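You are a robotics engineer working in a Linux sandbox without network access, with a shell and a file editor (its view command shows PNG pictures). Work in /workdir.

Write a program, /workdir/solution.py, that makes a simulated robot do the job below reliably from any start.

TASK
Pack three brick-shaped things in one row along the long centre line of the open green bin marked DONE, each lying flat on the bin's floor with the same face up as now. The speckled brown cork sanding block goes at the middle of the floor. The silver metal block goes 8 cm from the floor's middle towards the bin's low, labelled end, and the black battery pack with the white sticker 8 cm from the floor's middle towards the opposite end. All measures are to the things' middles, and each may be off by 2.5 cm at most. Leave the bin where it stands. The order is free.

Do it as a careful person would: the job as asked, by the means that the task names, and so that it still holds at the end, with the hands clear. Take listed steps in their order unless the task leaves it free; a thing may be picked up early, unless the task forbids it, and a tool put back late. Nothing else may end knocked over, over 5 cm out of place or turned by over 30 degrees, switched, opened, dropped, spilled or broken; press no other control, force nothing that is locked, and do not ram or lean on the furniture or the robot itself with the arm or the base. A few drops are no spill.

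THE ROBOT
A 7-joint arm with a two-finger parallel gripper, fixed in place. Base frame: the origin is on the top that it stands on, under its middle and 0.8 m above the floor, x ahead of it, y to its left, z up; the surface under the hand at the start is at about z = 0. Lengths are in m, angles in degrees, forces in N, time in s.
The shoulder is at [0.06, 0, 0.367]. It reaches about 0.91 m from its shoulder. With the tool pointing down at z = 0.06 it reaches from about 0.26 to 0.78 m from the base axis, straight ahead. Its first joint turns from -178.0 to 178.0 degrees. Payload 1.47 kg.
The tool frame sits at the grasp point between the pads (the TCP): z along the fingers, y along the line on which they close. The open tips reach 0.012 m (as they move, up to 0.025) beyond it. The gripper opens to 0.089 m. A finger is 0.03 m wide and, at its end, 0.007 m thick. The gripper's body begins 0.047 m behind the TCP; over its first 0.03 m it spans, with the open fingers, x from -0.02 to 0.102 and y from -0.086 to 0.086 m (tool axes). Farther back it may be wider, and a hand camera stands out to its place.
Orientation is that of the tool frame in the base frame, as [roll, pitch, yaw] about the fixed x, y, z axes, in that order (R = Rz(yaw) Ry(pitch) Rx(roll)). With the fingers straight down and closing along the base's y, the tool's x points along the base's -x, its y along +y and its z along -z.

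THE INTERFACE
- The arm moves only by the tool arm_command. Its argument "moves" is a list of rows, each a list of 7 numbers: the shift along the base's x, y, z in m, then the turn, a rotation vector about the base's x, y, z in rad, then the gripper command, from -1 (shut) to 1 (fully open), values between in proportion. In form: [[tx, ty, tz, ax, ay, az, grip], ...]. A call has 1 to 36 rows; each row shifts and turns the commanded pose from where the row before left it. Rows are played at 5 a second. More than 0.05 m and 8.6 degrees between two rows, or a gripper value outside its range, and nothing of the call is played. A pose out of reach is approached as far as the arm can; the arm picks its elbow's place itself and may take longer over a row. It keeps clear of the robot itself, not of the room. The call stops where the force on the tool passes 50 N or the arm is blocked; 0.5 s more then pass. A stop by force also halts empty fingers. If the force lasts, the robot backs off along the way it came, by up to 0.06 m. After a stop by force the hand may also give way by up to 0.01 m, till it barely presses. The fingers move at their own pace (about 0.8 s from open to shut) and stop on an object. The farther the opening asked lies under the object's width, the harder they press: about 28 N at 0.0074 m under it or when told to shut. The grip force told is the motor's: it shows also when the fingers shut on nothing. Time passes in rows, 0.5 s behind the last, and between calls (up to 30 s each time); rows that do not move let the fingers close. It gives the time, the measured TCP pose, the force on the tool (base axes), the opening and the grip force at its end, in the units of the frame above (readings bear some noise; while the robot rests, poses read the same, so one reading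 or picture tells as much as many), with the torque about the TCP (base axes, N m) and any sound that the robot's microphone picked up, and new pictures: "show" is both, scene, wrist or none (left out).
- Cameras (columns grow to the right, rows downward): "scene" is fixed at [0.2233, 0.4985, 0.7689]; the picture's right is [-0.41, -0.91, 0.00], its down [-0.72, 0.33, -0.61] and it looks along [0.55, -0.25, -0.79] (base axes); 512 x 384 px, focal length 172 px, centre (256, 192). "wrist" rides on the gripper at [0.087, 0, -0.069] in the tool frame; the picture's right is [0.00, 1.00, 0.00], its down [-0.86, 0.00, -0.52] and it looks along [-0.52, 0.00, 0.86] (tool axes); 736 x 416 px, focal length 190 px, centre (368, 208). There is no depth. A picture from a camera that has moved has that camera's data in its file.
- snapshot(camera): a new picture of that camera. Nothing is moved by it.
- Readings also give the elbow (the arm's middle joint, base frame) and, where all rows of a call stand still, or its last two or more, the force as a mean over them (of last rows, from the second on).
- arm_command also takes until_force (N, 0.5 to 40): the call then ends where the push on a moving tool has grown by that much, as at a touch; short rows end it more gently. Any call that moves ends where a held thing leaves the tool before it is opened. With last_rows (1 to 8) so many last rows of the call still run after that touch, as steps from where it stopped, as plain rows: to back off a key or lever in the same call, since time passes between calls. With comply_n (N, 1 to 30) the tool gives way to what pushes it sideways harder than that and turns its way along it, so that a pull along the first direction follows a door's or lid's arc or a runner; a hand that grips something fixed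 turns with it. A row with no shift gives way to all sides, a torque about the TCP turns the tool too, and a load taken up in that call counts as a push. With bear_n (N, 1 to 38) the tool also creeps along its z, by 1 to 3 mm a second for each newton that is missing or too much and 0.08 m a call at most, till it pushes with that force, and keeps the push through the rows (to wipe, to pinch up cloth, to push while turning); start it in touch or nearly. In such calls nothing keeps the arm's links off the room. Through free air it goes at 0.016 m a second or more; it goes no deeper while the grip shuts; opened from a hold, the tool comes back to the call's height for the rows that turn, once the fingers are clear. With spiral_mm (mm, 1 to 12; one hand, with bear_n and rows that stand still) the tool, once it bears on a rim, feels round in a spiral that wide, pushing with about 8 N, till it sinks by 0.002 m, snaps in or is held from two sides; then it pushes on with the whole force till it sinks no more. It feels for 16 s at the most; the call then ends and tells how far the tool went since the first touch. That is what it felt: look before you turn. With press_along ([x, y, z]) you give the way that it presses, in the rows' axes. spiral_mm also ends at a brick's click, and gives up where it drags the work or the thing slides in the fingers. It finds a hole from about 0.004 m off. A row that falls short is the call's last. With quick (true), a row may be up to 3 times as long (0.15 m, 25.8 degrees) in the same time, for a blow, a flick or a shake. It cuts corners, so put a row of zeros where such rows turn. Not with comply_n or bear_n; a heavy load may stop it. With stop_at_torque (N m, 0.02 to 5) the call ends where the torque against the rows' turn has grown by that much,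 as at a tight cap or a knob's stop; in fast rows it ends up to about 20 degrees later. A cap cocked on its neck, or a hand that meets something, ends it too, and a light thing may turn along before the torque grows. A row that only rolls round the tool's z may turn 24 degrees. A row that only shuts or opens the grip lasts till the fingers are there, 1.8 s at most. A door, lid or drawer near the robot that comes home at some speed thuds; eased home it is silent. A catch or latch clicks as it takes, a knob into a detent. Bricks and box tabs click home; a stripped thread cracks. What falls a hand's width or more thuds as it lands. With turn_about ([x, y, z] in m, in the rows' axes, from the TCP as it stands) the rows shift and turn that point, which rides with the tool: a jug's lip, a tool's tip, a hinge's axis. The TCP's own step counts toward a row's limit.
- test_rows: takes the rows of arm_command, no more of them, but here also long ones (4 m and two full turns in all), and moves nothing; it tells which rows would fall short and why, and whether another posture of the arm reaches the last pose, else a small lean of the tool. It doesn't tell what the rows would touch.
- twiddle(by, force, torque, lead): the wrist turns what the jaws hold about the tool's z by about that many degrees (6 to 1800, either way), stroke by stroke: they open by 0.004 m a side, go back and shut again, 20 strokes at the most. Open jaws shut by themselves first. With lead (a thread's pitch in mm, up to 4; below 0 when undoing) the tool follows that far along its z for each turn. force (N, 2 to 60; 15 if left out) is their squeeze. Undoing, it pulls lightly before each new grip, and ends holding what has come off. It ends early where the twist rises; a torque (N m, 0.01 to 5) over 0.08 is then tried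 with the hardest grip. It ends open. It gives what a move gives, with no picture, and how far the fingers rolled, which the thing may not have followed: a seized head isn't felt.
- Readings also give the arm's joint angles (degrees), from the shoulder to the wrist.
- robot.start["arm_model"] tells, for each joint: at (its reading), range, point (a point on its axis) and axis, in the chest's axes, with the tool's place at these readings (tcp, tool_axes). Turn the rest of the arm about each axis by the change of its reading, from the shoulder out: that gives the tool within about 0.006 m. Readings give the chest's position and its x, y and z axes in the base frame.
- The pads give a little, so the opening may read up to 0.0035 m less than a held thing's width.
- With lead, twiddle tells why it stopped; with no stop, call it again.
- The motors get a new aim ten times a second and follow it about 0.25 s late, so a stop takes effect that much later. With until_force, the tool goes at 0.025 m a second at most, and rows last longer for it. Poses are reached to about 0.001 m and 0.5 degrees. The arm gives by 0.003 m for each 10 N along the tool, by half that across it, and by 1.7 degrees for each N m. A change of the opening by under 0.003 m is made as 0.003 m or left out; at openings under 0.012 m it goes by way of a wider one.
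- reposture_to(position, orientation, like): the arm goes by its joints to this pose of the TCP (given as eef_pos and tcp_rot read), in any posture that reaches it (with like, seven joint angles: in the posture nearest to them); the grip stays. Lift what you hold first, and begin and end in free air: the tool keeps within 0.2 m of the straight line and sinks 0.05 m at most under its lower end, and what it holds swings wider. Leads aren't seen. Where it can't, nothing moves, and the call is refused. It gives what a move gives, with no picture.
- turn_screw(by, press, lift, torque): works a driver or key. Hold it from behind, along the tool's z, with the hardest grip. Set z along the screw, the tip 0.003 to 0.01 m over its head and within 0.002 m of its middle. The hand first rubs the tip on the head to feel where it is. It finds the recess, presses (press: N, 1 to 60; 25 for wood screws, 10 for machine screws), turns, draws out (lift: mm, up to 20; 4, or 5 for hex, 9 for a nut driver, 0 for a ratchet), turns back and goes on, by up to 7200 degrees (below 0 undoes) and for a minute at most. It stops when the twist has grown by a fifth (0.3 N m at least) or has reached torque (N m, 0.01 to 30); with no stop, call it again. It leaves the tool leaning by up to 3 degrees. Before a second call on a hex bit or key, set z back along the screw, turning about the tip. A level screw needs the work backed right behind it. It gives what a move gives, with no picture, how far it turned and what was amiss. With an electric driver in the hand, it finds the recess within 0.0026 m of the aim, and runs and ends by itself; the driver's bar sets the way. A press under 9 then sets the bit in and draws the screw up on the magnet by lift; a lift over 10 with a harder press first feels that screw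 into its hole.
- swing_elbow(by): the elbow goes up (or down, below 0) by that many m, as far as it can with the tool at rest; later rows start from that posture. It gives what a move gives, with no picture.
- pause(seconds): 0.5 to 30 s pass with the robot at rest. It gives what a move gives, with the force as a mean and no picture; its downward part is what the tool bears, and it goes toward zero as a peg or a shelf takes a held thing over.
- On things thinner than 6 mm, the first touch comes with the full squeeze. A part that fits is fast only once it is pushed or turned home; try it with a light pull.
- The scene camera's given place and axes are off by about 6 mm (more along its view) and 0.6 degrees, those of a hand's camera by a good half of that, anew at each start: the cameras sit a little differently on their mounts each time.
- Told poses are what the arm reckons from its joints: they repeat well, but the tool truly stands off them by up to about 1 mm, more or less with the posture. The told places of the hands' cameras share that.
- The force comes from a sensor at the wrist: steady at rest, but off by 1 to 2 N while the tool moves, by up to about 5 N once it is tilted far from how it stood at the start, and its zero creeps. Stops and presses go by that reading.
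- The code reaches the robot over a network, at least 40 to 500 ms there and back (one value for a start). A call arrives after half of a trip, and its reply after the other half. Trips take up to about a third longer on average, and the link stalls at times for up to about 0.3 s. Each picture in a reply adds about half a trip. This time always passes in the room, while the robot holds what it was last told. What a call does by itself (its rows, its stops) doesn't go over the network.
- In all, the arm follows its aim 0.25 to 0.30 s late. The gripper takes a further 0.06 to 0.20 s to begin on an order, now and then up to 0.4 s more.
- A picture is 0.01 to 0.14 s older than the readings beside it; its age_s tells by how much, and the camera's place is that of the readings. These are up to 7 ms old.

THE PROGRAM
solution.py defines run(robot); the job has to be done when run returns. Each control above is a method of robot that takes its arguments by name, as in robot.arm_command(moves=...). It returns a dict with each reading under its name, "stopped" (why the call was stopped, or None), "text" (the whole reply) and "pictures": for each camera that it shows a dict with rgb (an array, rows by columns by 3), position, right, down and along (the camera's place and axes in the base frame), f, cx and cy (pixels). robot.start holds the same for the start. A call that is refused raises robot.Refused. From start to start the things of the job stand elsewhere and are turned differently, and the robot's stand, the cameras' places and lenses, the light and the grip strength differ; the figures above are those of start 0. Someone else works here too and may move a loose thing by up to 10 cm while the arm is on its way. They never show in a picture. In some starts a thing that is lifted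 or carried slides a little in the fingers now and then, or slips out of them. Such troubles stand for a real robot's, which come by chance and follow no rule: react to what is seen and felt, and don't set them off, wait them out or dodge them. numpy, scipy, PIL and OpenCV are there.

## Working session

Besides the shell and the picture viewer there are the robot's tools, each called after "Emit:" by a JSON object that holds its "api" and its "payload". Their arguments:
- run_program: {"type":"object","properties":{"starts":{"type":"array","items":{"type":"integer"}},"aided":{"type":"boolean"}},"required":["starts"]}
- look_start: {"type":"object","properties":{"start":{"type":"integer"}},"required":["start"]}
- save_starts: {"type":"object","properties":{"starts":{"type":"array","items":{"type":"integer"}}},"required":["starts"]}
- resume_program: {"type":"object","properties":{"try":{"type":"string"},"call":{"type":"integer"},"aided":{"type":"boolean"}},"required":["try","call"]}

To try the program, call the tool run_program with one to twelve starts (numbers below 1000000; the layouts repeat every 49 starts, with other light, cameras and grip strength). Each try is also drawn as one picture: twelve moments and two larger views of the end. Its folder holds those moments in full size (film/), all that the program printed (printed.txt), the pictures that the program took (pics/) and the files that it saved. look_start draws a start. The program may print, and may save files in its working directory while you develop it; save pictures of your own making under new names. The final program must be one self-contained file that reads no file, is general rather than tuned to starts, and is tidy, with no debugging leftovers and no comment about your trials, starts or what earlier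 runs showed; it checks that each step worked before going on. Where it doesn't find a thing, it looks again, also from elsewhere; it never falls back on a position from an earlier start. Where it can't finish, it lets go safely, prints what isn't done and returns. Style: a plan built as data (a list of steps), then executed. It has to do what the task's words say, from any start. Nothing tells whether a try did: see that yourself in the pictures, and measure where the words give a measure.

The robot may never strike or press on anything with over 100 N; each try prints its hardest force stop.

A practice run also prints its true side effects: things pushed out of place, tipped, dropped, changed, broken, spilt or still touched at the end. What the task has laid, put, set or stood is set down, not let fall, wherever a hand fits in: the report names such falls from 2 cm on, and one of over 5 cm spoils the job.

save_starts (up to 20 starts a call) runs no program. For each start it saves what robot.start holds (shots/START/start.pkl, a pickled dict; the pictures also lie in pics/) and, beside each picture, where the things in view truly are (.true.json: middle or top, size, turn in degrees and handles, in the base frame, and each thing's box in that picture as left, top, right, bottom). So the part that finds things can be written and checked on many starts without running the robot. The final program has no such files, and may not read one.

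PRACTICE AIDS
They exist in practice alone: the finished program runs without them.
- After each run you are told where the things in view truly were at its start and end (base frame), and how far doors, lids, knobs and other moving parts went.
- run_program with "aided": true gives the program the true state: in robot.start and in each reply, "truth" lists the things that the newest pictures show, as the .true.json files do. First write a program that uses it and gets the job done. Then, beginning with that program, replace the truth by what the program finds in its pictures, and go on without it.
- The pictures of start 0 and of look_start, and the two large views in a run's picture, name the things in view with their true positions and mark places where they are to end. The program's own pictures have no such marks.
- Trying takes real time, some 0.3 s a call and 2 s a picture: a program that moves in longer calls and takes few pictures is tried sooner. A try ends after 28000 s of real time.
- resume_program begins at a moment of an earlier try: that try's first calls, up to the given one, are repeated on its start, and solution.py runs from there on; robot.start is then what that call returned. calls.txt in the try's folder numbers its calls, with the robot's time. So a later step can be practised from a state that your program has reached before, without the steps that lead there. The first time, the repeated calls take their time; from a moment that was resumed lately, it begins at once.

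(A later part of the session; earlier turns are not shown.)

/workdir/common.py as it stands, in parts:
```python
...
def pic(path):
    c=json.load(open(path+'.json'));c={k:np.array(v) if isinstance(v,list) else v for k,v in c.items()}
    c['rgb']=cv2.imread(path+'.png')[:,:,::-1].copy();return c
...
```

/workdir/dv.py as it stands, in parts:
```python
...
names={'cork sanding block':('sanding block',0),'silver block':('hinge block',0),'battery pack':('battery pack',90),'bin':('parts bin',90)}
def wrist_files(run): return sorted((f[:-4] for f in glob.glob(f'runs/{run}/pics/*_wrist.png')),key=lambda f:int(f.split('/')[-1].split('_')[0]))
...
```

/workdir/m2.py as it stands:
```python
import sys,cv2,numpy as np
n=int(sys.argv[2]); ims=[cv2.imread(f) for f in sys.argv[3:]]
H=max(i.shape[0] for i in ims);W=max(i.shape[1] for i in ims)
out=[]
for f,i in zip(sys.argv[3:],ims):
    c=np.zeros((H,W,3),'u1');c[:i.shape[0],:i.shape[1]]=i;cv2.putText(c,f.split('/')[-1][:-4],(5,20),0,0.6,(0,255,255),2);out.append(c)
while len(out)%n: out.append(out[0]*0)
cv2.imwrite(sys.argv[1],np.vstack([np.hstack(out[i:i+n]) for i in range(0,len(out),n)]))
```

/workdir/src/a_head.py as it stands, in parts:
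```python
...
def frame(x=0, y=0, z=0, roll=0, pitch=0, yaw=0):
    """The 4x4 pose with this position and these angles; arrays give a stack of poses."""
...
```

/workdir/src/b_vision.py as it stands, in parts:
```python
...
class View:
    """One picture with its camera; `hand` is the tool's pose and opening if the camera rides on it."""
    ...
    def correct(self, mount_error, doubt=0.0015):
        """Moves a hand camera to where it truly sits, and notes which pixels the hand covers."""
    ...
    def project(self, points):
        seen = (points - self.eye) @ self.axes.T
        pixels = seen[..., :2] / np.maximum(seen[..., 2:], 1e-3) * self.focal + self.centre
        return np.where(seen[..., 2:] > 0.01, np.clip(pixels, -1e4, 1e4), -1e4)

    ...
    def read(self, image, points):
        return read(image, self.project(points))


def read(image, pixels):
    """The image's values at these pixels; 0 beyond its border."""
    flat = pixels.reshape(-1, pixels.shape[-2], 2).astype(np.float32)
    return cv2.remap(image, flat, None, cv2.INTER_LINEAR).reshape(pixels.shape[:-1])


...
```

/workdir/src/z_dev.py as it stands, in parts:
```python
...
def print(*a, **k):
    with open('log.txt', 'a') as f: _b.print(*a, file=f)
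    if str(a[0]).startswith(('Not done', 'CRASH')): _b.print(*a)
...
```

```bash
cd /workdir; for s in 13 24; do echo == $s; grep -E "Packing|PLAN|stop:|grip w" runs/010_start$s/log.txt | cut -c1-170 | head -70; done
```

```text
== 13
t14 PLAN cork s 0.2 pick [-29.73   0.64   0.03   2.59   9.66  74.91]
  grip w 0.0621 of 0.062 27.8 F [-0.1, -0.4, 0.5]
t28 PLAN cork s 0.2 deliver [-50.47   0.43   0.04   9.54   1.78   9.87]
Packing the cork sanding block: the cork sanding block has slid in the fingers; planning anew.
t33 PLAN cork s 0.0 deliver [-49.97   0.43   0.05   9.24   1.67   9.56]
      stop: stopped in row 11: the force on the tool changed by as much as was ask [0.335, -0.3267, 0.039] F [-0.3, 0.0, 0.5] w 0.0621
t53 PLAN cork s 0.0 err 0.0027 
t59 PLAN silver 0.4 pick [-18.19   0.54   0.03  -0.     0.   -26.35]
  grip w 0.0449 of 0.045 28.1 F [0.0, -0.9, 0.3]
      stop: stopped in row 5: the held thing left the tool; the commanded pose is  [0.5736, -0.1687, 0.097] F [-0.1, 0.0, 0.1] w 0.0299
Packing the silver block: the silver block slipped out of the fingers; planning anew.
t73 PLAN silver 0.5 pick [-18.07   0.54   0.03   0.     0.    67.67]
  grip w 0.0700 of 0.070 28.2 F [-0.4, 0.8, 0.3]
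t88 PLAN silver 0.0 deliver [-39.13   0.42   0.03   0.2   -0.11  88.55]
Packing the silver block: the bin isn't where it was; planning anew.
t97 PLAN silver 0.2 deliver [-39.52   0.42   0.03   0.2   -0.1   89.72]
Packing the silver block: the bin isn't where it was; planning anew.
t109 PLAN silver 0.2 deliver [-39.53   0.42   0.03   0.2   -0.1   89.59]
Packing the silver block: the bin isn't where it was; planning anew.
t121 PLAN silver 0.2 deliver [-39.44   0.42   0.04   0.19  -2.31  89.52]
Packing the silver block: the bin isn't where it was; planning anew.
t133 PLAN silver 0.2 deliver [-39.4    0.42   0.04   0.19  -2.31  89.47]
Packing the silver block: the bin isn't where it was; planning anew.
      stop: stopped in row 9: the held thing left the tool; the commanded pose is  [0.3769, -0.3054, 0.1603] F [-0.5, 0.3, -0.1] w 0.0547
Packing the silver block: the silver block slipped out of the fingers; planning anew.
t149 PLAN silver 0.0 err inf 
t159 PLAN silver 0.5 pick [-43.48   0.43   0.04  -0.     0.    -5.2 ]
  grip w 0.0449 of 0.045 27.7 F [-0.8, 0.5, 0.1]
      stop: stopped in row 5: the held thing left the tool; the commanded pose is  [0.3272, -0.3074, 0.1475] F [-0.7, 0.0, -0.1] w 0.0299
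Packing the silver block: the silver block slipped out of the fingers; planning anew.
t183 PLAN silver 0.0 err inf 
t204 PLAN batter 15.0 drag [15.62  0.24  0.03 -6.95 -7.21 45.85]
  grip w 0.0500 of 0.050 27.2 F [-1.2, -0.3, 1.1]
t230 PLAN batter 14.9 drag [13.01  0.28  0.03  0.    0.   49.86]
  grip w 0.0500 of 0.050 27.9 F [0.0, 0.1, 0.3]
t249 PLAN batter 14.9 drag [11.23  0.31  0.03  0.   -0.   50.44]
  grip w 0.0500 of 0.050 27.6 F [-0.2, -0.4, 0.6]
t268 PLAN batter 14.9 drag [18.45  0.3   0.03  0.   -0.   43.7 ]
  grip w 0.0500 of 0.050 27.4 F [-0.7, -0.4, 0.5]
t287 PLAN batter 14.9 drag [  12.91    0.28    0.03   -0.      0.   -130.04]
  grip w 0.0500 of 0.050 27.6 F [-0.3, 0.3, -0.3]
t316 PLAN batter 14.9 drag [10.89  0.31  0.03  0.    0.   51.02]
  grip w 0.0500 of 0.050 28.0 F [-1.3, 0.2, 0.1]
t344 PLAN batter 14.9 drag [18.13  0.3   0.03  0.    0.   43.78]
  grip w 0.0500 of 0.050 28.0 F [-0.6, -0.5, 0.3]
t362 PLAN batter 14.9 drag [12.62  0.28  0.03  0.    0.   49.29]
  grip w 0.0500 of 0.050 27.8 F [-0.3, -0.1, 0.2]
t381 PLAN batter 14.9 drag [11.05  0.32  0.03  0.    0.   50.39]
  grip w 0.0500 of 0.050 27.4 F [0.0, -0.3, 0.5]
t400 PLAN batter 14.9 drag [17.49  0.3   0.03  0.    0.   44.42]
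  grip w 0.0500 of 0.050 27.4 F [-1.5, 0.9, 0.8]
t419 PLAN batter 14.9 drag [11.75  0.28  0.03  0.    0.   48.97]
  grip w 0.0503 of 0.050 27.9 F [-0.3, -0.4, 0.1]
t438 PLAN batter 14.9 drag [10.33  0.32  0.03  0.   -0.   50.62]
  grip w 0.0503 of 0.050 27.6 F [-0.9, -0.7, -0.1]
t460 PLAN cork s inf err 0.0612 
t464 PLAN silver 1.7 pick [-47.79   0.4    0.04   0.     0.   140.78]
Packing the silver block: the silver block isn't where it was; planning anew.
t471 PLAN silver 1.4 pick [-47.61   0.4    0.04   0.     0.   139.92]
Packing the silver block: the silver block isn't where it was; planning anew.
t480 PLAN silver 1.5 pick [-47.81   0.4    0.04   0.     0.   140.8 ]
Packing the silver block: the silver block isn't where it was; planning anew.
t488 PLAN silver 2.3 pick [-47.6    0.4    0.04   0.     0.   139.9 ]
Packing the silver block: the silver block isn't where it was; planning anew.
t496 PLAN silver 2.3 pick [-47.63   0.4    0.04   0.     0.   140.39]
Packing the silver block: the silver block isn't where it was; planning anew.
t504 PLAN silver 2.2 pick [-47.59   0.4    0.04   0.     0.   140.36]
Packing the silver block: the silver block isn't where it was; planning anew.
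t512 PLAN silver 2.2 pick [-47.6    0.4    0.04   0.     0.   140.36]
Packing the silver block: the silver block isn't where it was; planning anew.
== 24
t11 PLAN cork s 0.2 pick [-43.94   0.54   0.03  -0.33  -9.99 -91.9 ]
  grip w 0.0623 of 0.062 27.1 F [0.0, 0.6, 0.5]
t24 PLAN cork s 0.2 deliver [-22.29   0.37   0.04   9.26  -4.76 -27.5 ]
Packing the cork sanding block: the cork sanding block has slid in the fingers; planning anew.
t29 PLAN cork s 0.0 deliver [-22.81   0.37   0.04   9.89  -4.9  -26.59]
      stop: stopped in row 11: the force on the tool changed by as much as was ask [0.3997, -0.1435, 0.0353] F [0.6, -0.2, 0.0] w 0.0623
t49 PLAN cork s 0.0 err inf 
t56 PLAN cork s 0.0 err inf 
t64 PLAN cork s 0.0 err 0.0014 
t68 PLAN silver 0.4 pick [-20.22   0.56   0.03  -0.    -0.   -25.24]
  grip w 0.0451 of 0.045 26.7 F [0.2, 0.5, 0.1]
t81 PLAN silver 0.6 deliver [-34.16   0.34   0.04  -0.03  -0.1   73.91]
      stop: stopped in row 14: the held thing left the tool; the commanded pose is [0.3438, -0.1927, 0.1552] F [-0.2, -0.1, -0.1] w 0.0297
Packing the silver block: the silver block slipped out of the fingers; planning anew.
Packing the silver block: there is no way to that pose; planning anew.
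Packing the silver block: there is no way to that pose; planning anew.
Packing the silver block: there is no way to that pose; planning anew.
Packing the silver block: there is no way to that pose; planning anew.
Packing the silver block: there is no way to that pose; planning anew.
Packing the silver block: there is no way to that pose; planning anew.
Packing the silver block: there is no way to that pose; planning anew.
Packing the silver block: there is no way to that pose; planning anew.
Packing the silver block: there is no way to that pose; planning anew.
Packing the silver block: there is no way to that pose; planning anew.
t137 PLAN batter 14.9 drag [26.    0.27  0.03  0.    0.   55.68]
  grip w 0.0500 of 0.050 26.8 F [-0.1, -1.0, 0.1]
t172 PLAN batter 14.9 drag [  17.51    0.28    0.03   -0.      0.   -116.3 ]
Packing the battery pack: the battery pack isn't where it was; planning anew.
t195 PLAN batter 14.9 drag [17.44  0.28  0.03  0.    0.   62.82]
  grip w 0.0500 of 0.050 26.8 F [-0.1, -0.7, 1.4]
t227 PLAN batter 14.9 drag [15.15  0.32  0.03  0.    0.   64.62]
  grip w 0.0500 of 0.050 27.1 F [-0.4, -1.0, 0.2]
t250 PLAN batter 14.9 drag [13.34  0.28  0.03  0.    0.   65.96]
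  grip w 0.0500 of 0.050 27.2 F [-0.5, 0.1, -0.1]
t272 PLAN batter 14.9 drag [15.03  0.32  0.03  0.    0.   64.75]
  grip w 0.0500 of 0.050 26.6 F [-0.5, -0.5, 1.0]
t294 PLAN batter 14.9 drag [13.13  0.28  0.03  0.    0.   64.74]
  grip w 0.0500 of 0.050 27.1 F [0.1, 0.3, 0.6]
t317 PLAN batter 14.9 drag [  15.15    0.32    0.03   -0.      0.   -116.33]
Packing the battery pack: the battery pack isn't where it was; planning anew.
t337 PLAN batter 14.9 drag [15.31  0.32  0.03  0.    0.   63.51]
  grip w 0.0500 of 0.050 27.6 F [-1.9, 0.7, 2.0]
t366 PLAN batter 14.9 drag [  13.2     0.29    0.03   -0.      0.   -115.81]
Packing the battery pack: the battery pack isn't where it was; planning anew.
t385 PLAN batter 14.9 drag [13.41  0.28  0.03  0.    0.   62.78]
  grip w 0.0500 of 0.050 27.6 F [-1.0, -1.1, 5.7]
t414 PLAN batter 14.9 drag [15.28  0.33  0.03  0.    0.   62.1 ]
  grip w 0.0500 of 0.050 26.8 F [-0.3, -1.2, 0.5]
t446 PLAN cork s inf err 0.0795 
Packing the silver block: it found no way there; nothing moved; planning anew.
Packing the silver block: there is no way to that pose; planning anew.
Packing the silver block: there is no way to that pose; planning anew.
Packing the silver block: there is no way to that pose; planning anew.
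Packing the silver block: there is no way to that pose; planning anew.
Packing the silver block: there is no way to that pose; planning anew.
Packing the silver block: there is no way to that pose; planning anew.
Packing the silver block: there is no way to that pose; planning anew.
Packing the silver block: there is no way to that pose; planning anew.
Packing the silver block: there is no way to that pose; planning anew.
Packing the silver block: there is no way to that pose; planning anew.
Packing the silver block: there is no way to that pose; planning anew.
Packing the battery pack: there is no way to that pose; planning anew.
Packing the battery pack: there is no way to that pose; planning anew.
Packing the battery pack: there is no way to that pose; planning anew.
Packing the battery pack: there is no way to that pose; planning anew.
Packing the battery pack: there is no way to that pose; planning anew.
Packing the battery pack: there is no way to that pose; planning anew.
t583 PLAN batter 14.9 drag [  13.3     0.29    0.03   -0.      0.   -116.39]
Packing the battery pack: the battery pack isn't where it was; planning anew.
t606 PLAN batter 14.9 drag [  13.21    0.29    0.03   -0.      0.   -117.25]
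```

```bash
cd /workdir; ls runs/010_start2/pics | head -30; python m2.py v/a.png 2 runs/010_start2/pics/*{7,8,25,26}_wrist.png 2>&1 | tail -1; ls runs/010_start2/pics/*_wrist.png | head -12
```

```text
000_scene.json
000_scene.png
000_wrist.json
000_wrist.png
006_wrist.json
006_wrist.png
011_wrist.json
011_wrist.png
017_wrist.json
017_wrist.png
022_wrist.json
022_wrist.png
032_wrist.json
032_wrist.png
036_wrist.json
036_wrist.png
050_wrist.json
050_wrist.png
054_wrist.json
054_wrist.png
059_wrist.json
059_wrist.png
064_wrist.json
064_wrist.png
069_wrist.json
069_wrist.png
073_wrist.json
073_wrist.png
078_wrist.json
078_wrist.png
runs/010_start2/pics/000_wrist.png
runs/010_start2/pics/006_wrist.png
runs/010_start2/pics/011_wrist.png
runs/010_start2/pics/017_wrist.png
runs/010_start2/pics/022_wrist.png
runs/010_start2/pics/032_wrist.png
runs/010_start2/pics/036_wrist.png
runs/010_start2/pics/050_wrist.png
runs/010_start2/pics/054_wrist.png
runs/010_start2/pics/059_wrist.png
runs/010_start2/pics/064_wrist.png
runs/010_start2/pics/069_wrist.png
```

```bash
cd /workdir; P=runs/010_start2/pics; python m2.py v/a.png 2 $P/006_wrist.png $P/032_wrist.png $P/050_wrist.png $P/054_wrist.png $(ls $P/*_wrist.png | sed -n '26,27p')
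```

```text
(no output)
```

View /workdir/v/a.png

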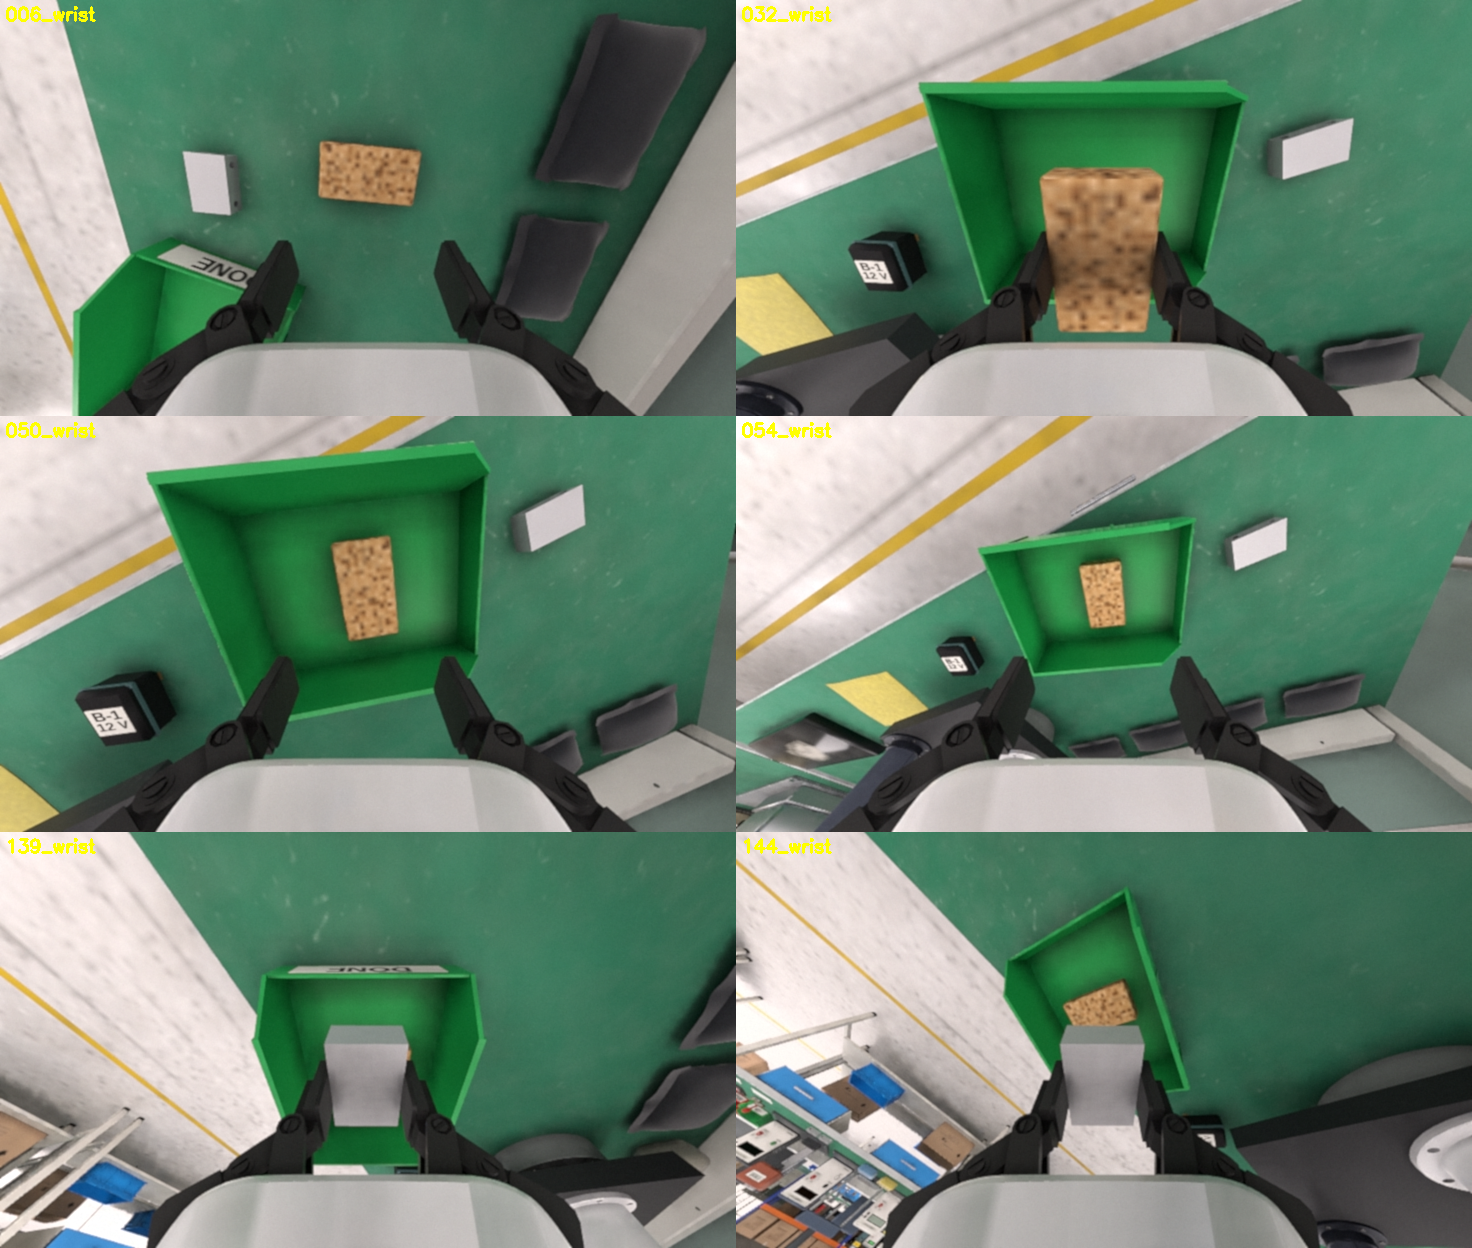

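```bash
cd /workdir; cat > tv2.py <<'E'
import sys,json
last={}
for l in open(f'runs/{sys.argv[1]}/views.jsonl'):
    d=json.loads(l)
    for n,t in d['truth'].items():
        if n in('sanding block','hinge block','battery pack','parts bin'):
            k=(tuple(round(x,3) for x in t['centre']),round(t['yaw']),round(t['tilt']))
            if n not in last or max(abs(a-b) for a,b in zip(k[0],last[n][0]))>.003 or abs(k[2]-last[n][2])>2: print(d['n'],n,k,'held' if d['held'] else '');last[n]=k
E
python tv2.py 010_start13 | grep -v battery; echo; python tv2.py 010_start24| grep -v battery; head -c 1500 runs/010_start24/views.jsonl; echo; sed -n 1,60p runs/010_start24/calls.txt | cut -c1-200 | tail -22
```

```text
1 sanding block ((0.613, -0.314, 0.015), 45, 0) 
1 hinge block ((0.572, -0.169, 0.011), -45, 0) 
1 parts bin ((0.334, -0.329, 0.045), 140, 0) 
4 sanding block ((0.333, -0.331, 0.135), -40, 1) held
5 sanding block ((0.336, -0.328, 0.146), -40, 1) held
6 sanding block ((0.337, -0.328, 0.019), -40, 0) 
11 hinge block ((0.386, -0.265, 0.134), -41, 0) held
12 hinge block ((0.368, -0.34, 0.226), -113, 0) held
13 hinge block ((0.385, -0.27, 0.134), -40, 0) held
14 hinge block ((0.368, -0.344, 0.226), -113, 1) held
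15 hinge block ((0.384, -0.268, 0.128), -40, 0) held
16 hinge block ((0.368, -0.343, 0.22), -113, 1) held
17 hinge block ((0.385, -0.27, 0.135), -40, 2) held
18 hinge block ((0.368, -0.344, 0.219), -113, 1) held
19 hinge block ((0.385, -0.27, 0.132), -40, 2) held
20 sanding block ((0.29, -0.377, 0.019), -49, 0) 
20 hinge block ((0.369, -0.294, 0.015), -49, 0) 
25 hinge block ((0.332, -0.31, 0.015), -88, 0) 

1 sanding block ((0.444, -0.373, 0.015), 45, 0) 
1 hinge block ((0.585, -0.191, 0.011), -45, 0) 
1 parts bin ((0.405, -0.143, 0.045), -50, 0) 
4 sanding block ((0.407, -0.144, 0.138), 130, 0) held
5 sanding block ((0.403, -0.145, 0.144), 131, 1) held
6 sanding block ((0.402, -0.145, 0.019), 131, 0) 
13 sanding block ((0.459, -0.081, 0.019), 131, 0) 
13 hinge block ((0.346, -0.147, 0.027), 29, 90) 
{"n": 1, "cam": "wrist", "tool": [[-0.835146512366417, -0.2953347214266902, -0.4640126131928193, 0.4874], [-0.42003493679868537, 0.8871005132380754, 0.1913722322628531, -0.2035], [0.355106962408137, 0.35472536099433644, -0.8649098007981544, 0.2224], [0.0, 0.0, 0.0, 1.0]], "w": 0.0889, "truth": {"sanding block": {"name": "sanding block", "centre": [0.444, -0.373, 0.015], "size": [0.11, 0.062, 0.03], "yaw": 45.0, "tilt": 0, "foot_top_z": [0.0, 0.03]}, "riveted parts bin": {"name": "riveted parts bin", "top": [0.405, -0.143, 0.004], "size": [0.184, 0.244], "yaw": -50.0}, "hinge block": {"name": "hinge block", "centre": [0.585, -0.191, 0.011], "size": [0.07, 0.045, 0.022], "yaw": -45.0, "tilt": 0, "foot_top_z": [0.0, 0.022]}, "battery pack": {"name": "battery pack", "centre": [0.301, 0.117, 0.023], "size": [0.05, 0.075, 0.045], "yaw": 172.0, "tilt": 0, "foot_top_z": [0.0, 0.045]}, "parts bin": {"name": "parts bin", "centre": [0.405, -0.143, 0.045], "size": [0.2, 0.26, 0.09], "yaw":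 -50.0, "tilt": 0, "foot_top_z": [0.0, 0.09]}, "upholstery bench first drawer": {"name": "upholstery bench first drawer", "centre": [0.483, -0.182, -0.124], "handles": [[0.618, -0.046, -0.098]], "moves": "slides", "axis": [0.71, 0.71, 0.0], "now": 0.011, "shut_open": [0.0, 0.331]}}, "pos": [0.4478, -0.2531, 0.313], "held": false}
{"n": 2, "cam": "wrist", "tool": [[-0.982714329690587, 0.0002684274765692232, -0.18512826409673475, 0.4733], [-0.032599991861677106, 0.9841214248450111, 0.17447710936293048, -0
39 53.5 s test_rows
40 55.2 s arm_command
41 56.4 s pause
42 56.5 s snapshot
43 57.2 s test_rows
44 58.9 s arm_command
45 60.1 s pause
46 60.2 s snapshot
47 61.1 s test_rows
48 62.8 s arm_command
49 63.9 s pause
50 64.1 s snapshot
51 64.7 s test_rows
52 67.0 s arm_command
53 68.2 s pause
54 68.4 s snapshot
55 69.8 s test_rows
56 71.5 s arm_command
57 72.7 s pause
58 72.9 s snapshot
59 74.2 s arm_command
60 77.7 s arm_command
```

```bash
cd /workdir; cat >> dv.py <<'E'
def views_of(run):
    fs=sorted((f[:-4] for f in glob.glob(f'runs/{run}/pics/*.png') if '/000_' not in f),key=lambda f:int(f.split('/')[-1].split('_')[0]))
    L=[json.loads(l) for l in open(f'runs/{run}/views.jsonl')]
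    for f,d in zip(fs,L):
        assert f.endswith(d['cam']),(f,d['n'])
        d['f']=f;d['tool']=np.array(d['tool'])
    return [d for d in L if 'f' in d]
def view_of(d,m=(0,0,0)):
    c=pic(d['f']);v=View(c,(d['tool'],d['w']) if d['cam']=='wrist' else None);v.rgb=c['rgb']
    if v.hand: v.correct(np.array(m))
    return v
def true_pose(d,th):
    n,dy=names[th.name];T=d['truth'].get(n)
    if T is None or T['tilt']>2: return None
    return frame(*T['centre'][:2],0 if th.is_bin else T['centre'][2],yaw=T['yaw']+dy)
E
cat > t.py <<'E'
exec(open('dv.py').read())
for r in sorted(glob.glob('runs/010_*')):
    V=views_of(r[5:]);print(r,len(V),sum(d['cam']=='wrist' for d in V), len({tuple(np.round(d['tool'][:3,3],2)) for d in V}))
V=views_of('010_start3')
ims=[]
for d in V:
    if 'battery pack' in d['truth'] and d['cam']=='wrist':
        c=pic(d['f']);p=np.array(d['truth']['battery pack']['centre']);dist=np.linalg.norm(p-c['position'])
        if dist<.27:
            v=view_of(d);u=v.project(p[None])[0].astype(int);print(d['f'],dist,u)
            ims.append(cv2.resize(np.pad(c['rgb'],((60,60),(60,60),(0,0)))[u[1]:u[1]+120,u[0]:u[0]+120,::-1],None,fx=3,fy=3,interpolation=cv2.INTER_CUBIC))
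cv2.imwrite('v/a.png',np.hstack(ims[:4]))
E
export OMP_NUM_THREADS=1; python t.py; grep -n -A12 "PLAN silver 0.. deliver" runs/010_start3/log.txt | tail -30 | cut -c1-200; tail -12 runs/010_start3/log.txt | cut -c1-200; nproc
```

```text
runs/010_start13 100 100 49
runs/010_start2 117 117 17
runs/010_start24 86 69 45
runs/010_start3 82 82 20
runs/010_start5 99 99 12
runs/010_start9 61 61 14
runs/010_start3/pics/188_wrist 0.1952796968453198 [371 171]
runs/010_start3/pics/193_wrist 0.1752651990556026 [368 201]
runs/010_start3/pics/197_wrist 0.19563644854678794 [368 175]
runs/010_start3/pics/201_wrist 0.17491157766140009 [368 202]
runs/010_start3/pics/207_wrist 0.19496630478110824 [367 175]
runs/010_start3/pics/211_wrist 0.17514274178509365 [368 202]
runs/010_start3/pics/215_wrist 0.19652310296756462 [369 176]
runs/010_start3/pics/220_wrist 0.17450461311953902 [368 202]
runs/010_start3/pics/224_wrist 0.19618198184338947 [368 176]
runs/010_start3/pics/228_wrist 0.17470784183888252 [368 202]
runs/010_start3/pics/232_wrist 0.19538884307963952 [368 176]
runs/010_start3/pics/237_wrist 0.17539549595129286 [369 202]
runs/010_start3/pics/241_wrist 0.19531779232829763 [367 175]
runs/010_start3/pics/245_wrist 0.17451696192634109 [369 201]
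runs/010_start3/pics/254_wrist 0.19581892145551208 [369 175]
runs/010_start3/pics/258_wrist 0.17542046630880898 [368 202]
runs/010_start3/pics/262_wrist 0.19538935487891862 [367 176]
runs/010_start3/pics/266_wrist 0.17507535520455184 [368 202]
runs/010_start3/pics/271_wrist 0.19552907712153708 [368 175]
runs/010_start3/pics/275_wrist 0.17574302262109867 [368 203]
runs/010_start3/pics/279_wrist 0.19539503576089132 [368 175]
runs/010_start3/pics/283_wrist 0.17525370181539673 [368 202]
runs/010_start3/pics/288_wrist 0.19594578331773307 [368 176]
runs/010_start3/pics/292_wrist 0.17509894345769192 [368 202]
runs/010_start3/pics/296_wrist 0.1952585209408286 [368 176]
runs/010_start3/pics/300_wrist 0.1753090414097345 [368 202]
runs/010_start3/pics/304_wrist 0.19547554834300887 [367 176]
runs/010_start3/pics/309_wrist 0.17520148401197974 [368 202]
runs/010_start3/pics/313_wrist 0.19557251851934618 [367 175]
runs/010_start3/pics/317_wrist 0.1743296876610521 [368 201]
runs/010_start3/pics/321_wrist 0.19646022498205584 [368 176]
runs/010_start3/pics/325_wrist 0.17452670282796268 [368 202]
runs/010_start3/pics/330_wrist 0.19554298760119218 [368 176]
runs/010_start3/pics/334_wrist 0.17553264653619277 [368 202]
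runs/010_start3/pics/338_wrist 0.19481978852262416 [368 176]
runs/010_start3/pics/342_wrist 0.1750045713688645 [367 202]
runs/010_start3/pics/346_wrist 0.1964863862968628 [367 176]
runs/010_start3/pics/351_wrist 0.17471376591442356 [368 202]
runs/010_start3/pics/355_wrist 0.19586418764031366 [368 175]
runs/010_start3/pics/359_wrist 0.1754856974228954 [369 202]
runs/010_start3/pics/367_wrist 0.19658598627572618 [369 176]
runs/010_start3/pics/372_wrist 0.17505976122456007 [369 202]
runs/010_start3/pics/376_wrist 0.19561426328363687 [367 176]
runs/010_start3/pics/380_wrist 0.17508038153945177 [368 202]
runs/010_start3/pics/384_wrist 0.1952553456374498 [368 176]
runs/010_start3/pics/388_wrist 0.17539549595129286 [367 202]
runs/010_start3/pics/392_wrist 0.19483115767248319 [369 176]
runs/010_start3/pics/397_wrist 0.17485425359424345 [367 202]
52:t134 PLAN silver 0.2 deliver [ -3.99   0.38   0.04 -19.81  -2.84   8.37]
53-  t138 at [ -3.99   0.38   0.15 -19.81  -2.84   8.37] dq [-1. -0.  1.  0. -1.  0.  1.] mount [3.8 2.3 2.3]
54-    pic17 W | bin d4 s0.55 e(0,4)1 | cor d4 s0.57 e(1,-2,0)1 | sil d3 s0.80 e(-1,-0,-0)0 | bat d18 s0.49 e(-4,4,-1)0
55-      stop: stopped in row 8: the force on the tool changed by as much as was aske [0.4434, -0.0258, 0.0357] F [0.5, 0.0, 1.2] w 0.0447
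56-  t153 at [-4.07  0.33  0.12 15.    0.   -0.  ] dq [-2.  0.  2.  0.  0. -0. -0.] mount [3.8 2.3 2.3]
57-    pic18 W | bin d16 s0.00 e(0,4)1 | cor d16 s0.00 e(1,-2,0)1 | sil d3 s0.77 e(1,1,0)1 | bat d18 s0.49 e(-4,4,-1)0
58-t154 PLAN silver 0.0 err inf 
59-  t157 at [-2.53  0.43  0.24 15.    0.    0.  ] dq [-10.  -0.  11.   0.   3.  -0.  -3.] mount [3.8 2.3 2.3]
60-    pic19 W | bin d4 s0.71 e(-1,1)1 | cor d4 s0.71 e(-1,0,0)1 | sil d3 s0.77 e(1,1,0)1 | bat d18 s0.49 e(-4,4,-1)0
61-  t161 at [-3.93  0.33  0.12 15.    0.   -0.  ] dq [-8.  0. 10. -0.  5. -0. -4.] mount [3.8 2.3 2.3]
62-    pic20 W | bin d16 s0.00 e(-1,1)1 | cor d16 s0.00 e(-1,0,0)1 | sil d3 s0.77 e(1,1,0)1 | bat d18 s0.49 e(-4,4,-1)0
63-t162 PLAN silver 0.0 err inf 
64-  t165 at [-2.95  0.43  0.24 15.    0.    0.  ] dq [-15.  -0.  16.  -0.   5.   0.  -4.] mount [3.8 2.3 2.3]
    pic79 W | bin d4 s0.74 e(-2,1)1 | cor d4 s0.72 e(-1,1,0)1 | sil d4 s0.70 e(-2,2,0)1 | bat d3 s0.60 e(1,1,-1)1
t391 PLAN batter 0.5 pick [-28.78   0.57   0.04  -0.    -0.   -18.13]
  t394 at [-28.78   0.57   0.11  -0.    -0.   -18.13] dq [ 15.   1. -16.  -0.  15.   1. -10.] mount [3.8 2.3 2.3]
    pic80 W | bin d4 s0.74 e(-2,1)1 | cor d4 s0.72 e(-1,1,0)1 | sil d4 s0.70 e(-2,2,0)1 | bat d16 s0.00 e(1,1,-1)1
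Packing the battery pack: the battery pack isn't where it was; planning anew.
  t397 at [-28.78   0.53   0.13  15.     0.    -0.  ] dq [ 12.   1. -10.  -0.  15.   1. -12.] mount [3.8 2.3 2.3]
    pic81 W | bin d4 s0.74 e(-2,1)1 | cor d4 s0.72 e(-1,1,0)1 | sil d4 s0.70 e(-2,2,0)1 | bat d3 s0.60 e(1,1,-1)1
t398 PLAN batter 0.5 pick [-28.79   0.57   0.04  -0.    -0.   -18.12]
  t401 at [-28.79   0.57   0.11  -0.    -0.   -18.12] dq [ 15.   2. -17.  -0.  16.   1. -10.] mount [3.8 2.3 2.3]
    pic82 W | bin d4 s0.74 e(-2,1)1 | cor d4 s0.72 e(-1,1,0)1 | sil d4 s0.70 e(-2,2,0)1 | bat d16 s0.00 e(1,1,-1)1
Packing the battery pack: the battery pack isn't where it was; planning anew.
Not done: the battery pack isn't in its place.
1
```

View /workdir/v/a.png

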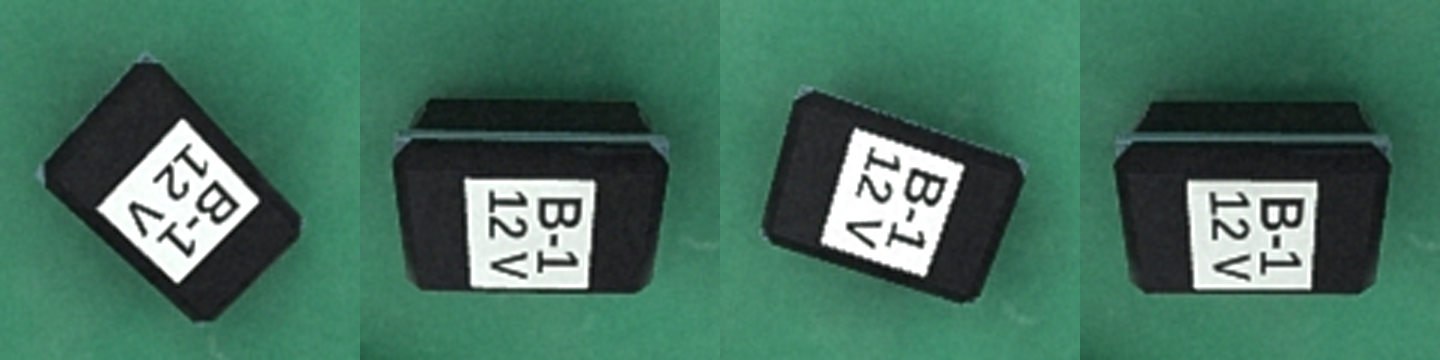

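```bash
cd /workdir; cat > t.py <<'E'
exec(open('dv.py').read())
ims=[]
def crop(f,v,p,h=50,k=2.4):
    u=v.project(np.array(p)[None])[0].astype(int)
    if not(0<u[0]<736 and 0<u[1]<330): return
    ims.append(cv2.resize(np.pad(v.rgb,((h,h),(h,h),(0,0)))[u[1]:u[1]+2*h,u[0]:u[0]+2*h,::-1],(240,240),interpolation=cv2.INTER_CUBIC))
for r in sorted(glob.glob('runs/010_*')):
    seen=set();n=0
    for d in views_of(r[5:]):
        k=tuple(np.round(d['tool'][:3,3]/.04))
        if 'hinge block' in d['truth'] and d['cam']=='wrist' and k not in seen and not d['held']:
            p=np.array(d['truth']['hinge block']['centre']);dist=np.linalg.norm(p-d['pos'])
            if dist<.26 and n<3: seen.add(k);n+=1;crop(d['f'],view_of(d),p)
while len(ims)%6: ims.append(ims[0]*0)
a=np.vstack([np.hstack(ims[i:i+6]) for i in range(0,len(ims),6)])
fs=wrist_files('008_start1');print(len(fs))
b=np.hstack([cv2.imread(f+'.png')[40:340,128:608] for f in (fs[len(fs)//3],fs[len(fs)//2],fs[-30])])
cv2.imwrite('v/a.png',np.vstack([a,b]))
E
python t.py
```

```text
87
```

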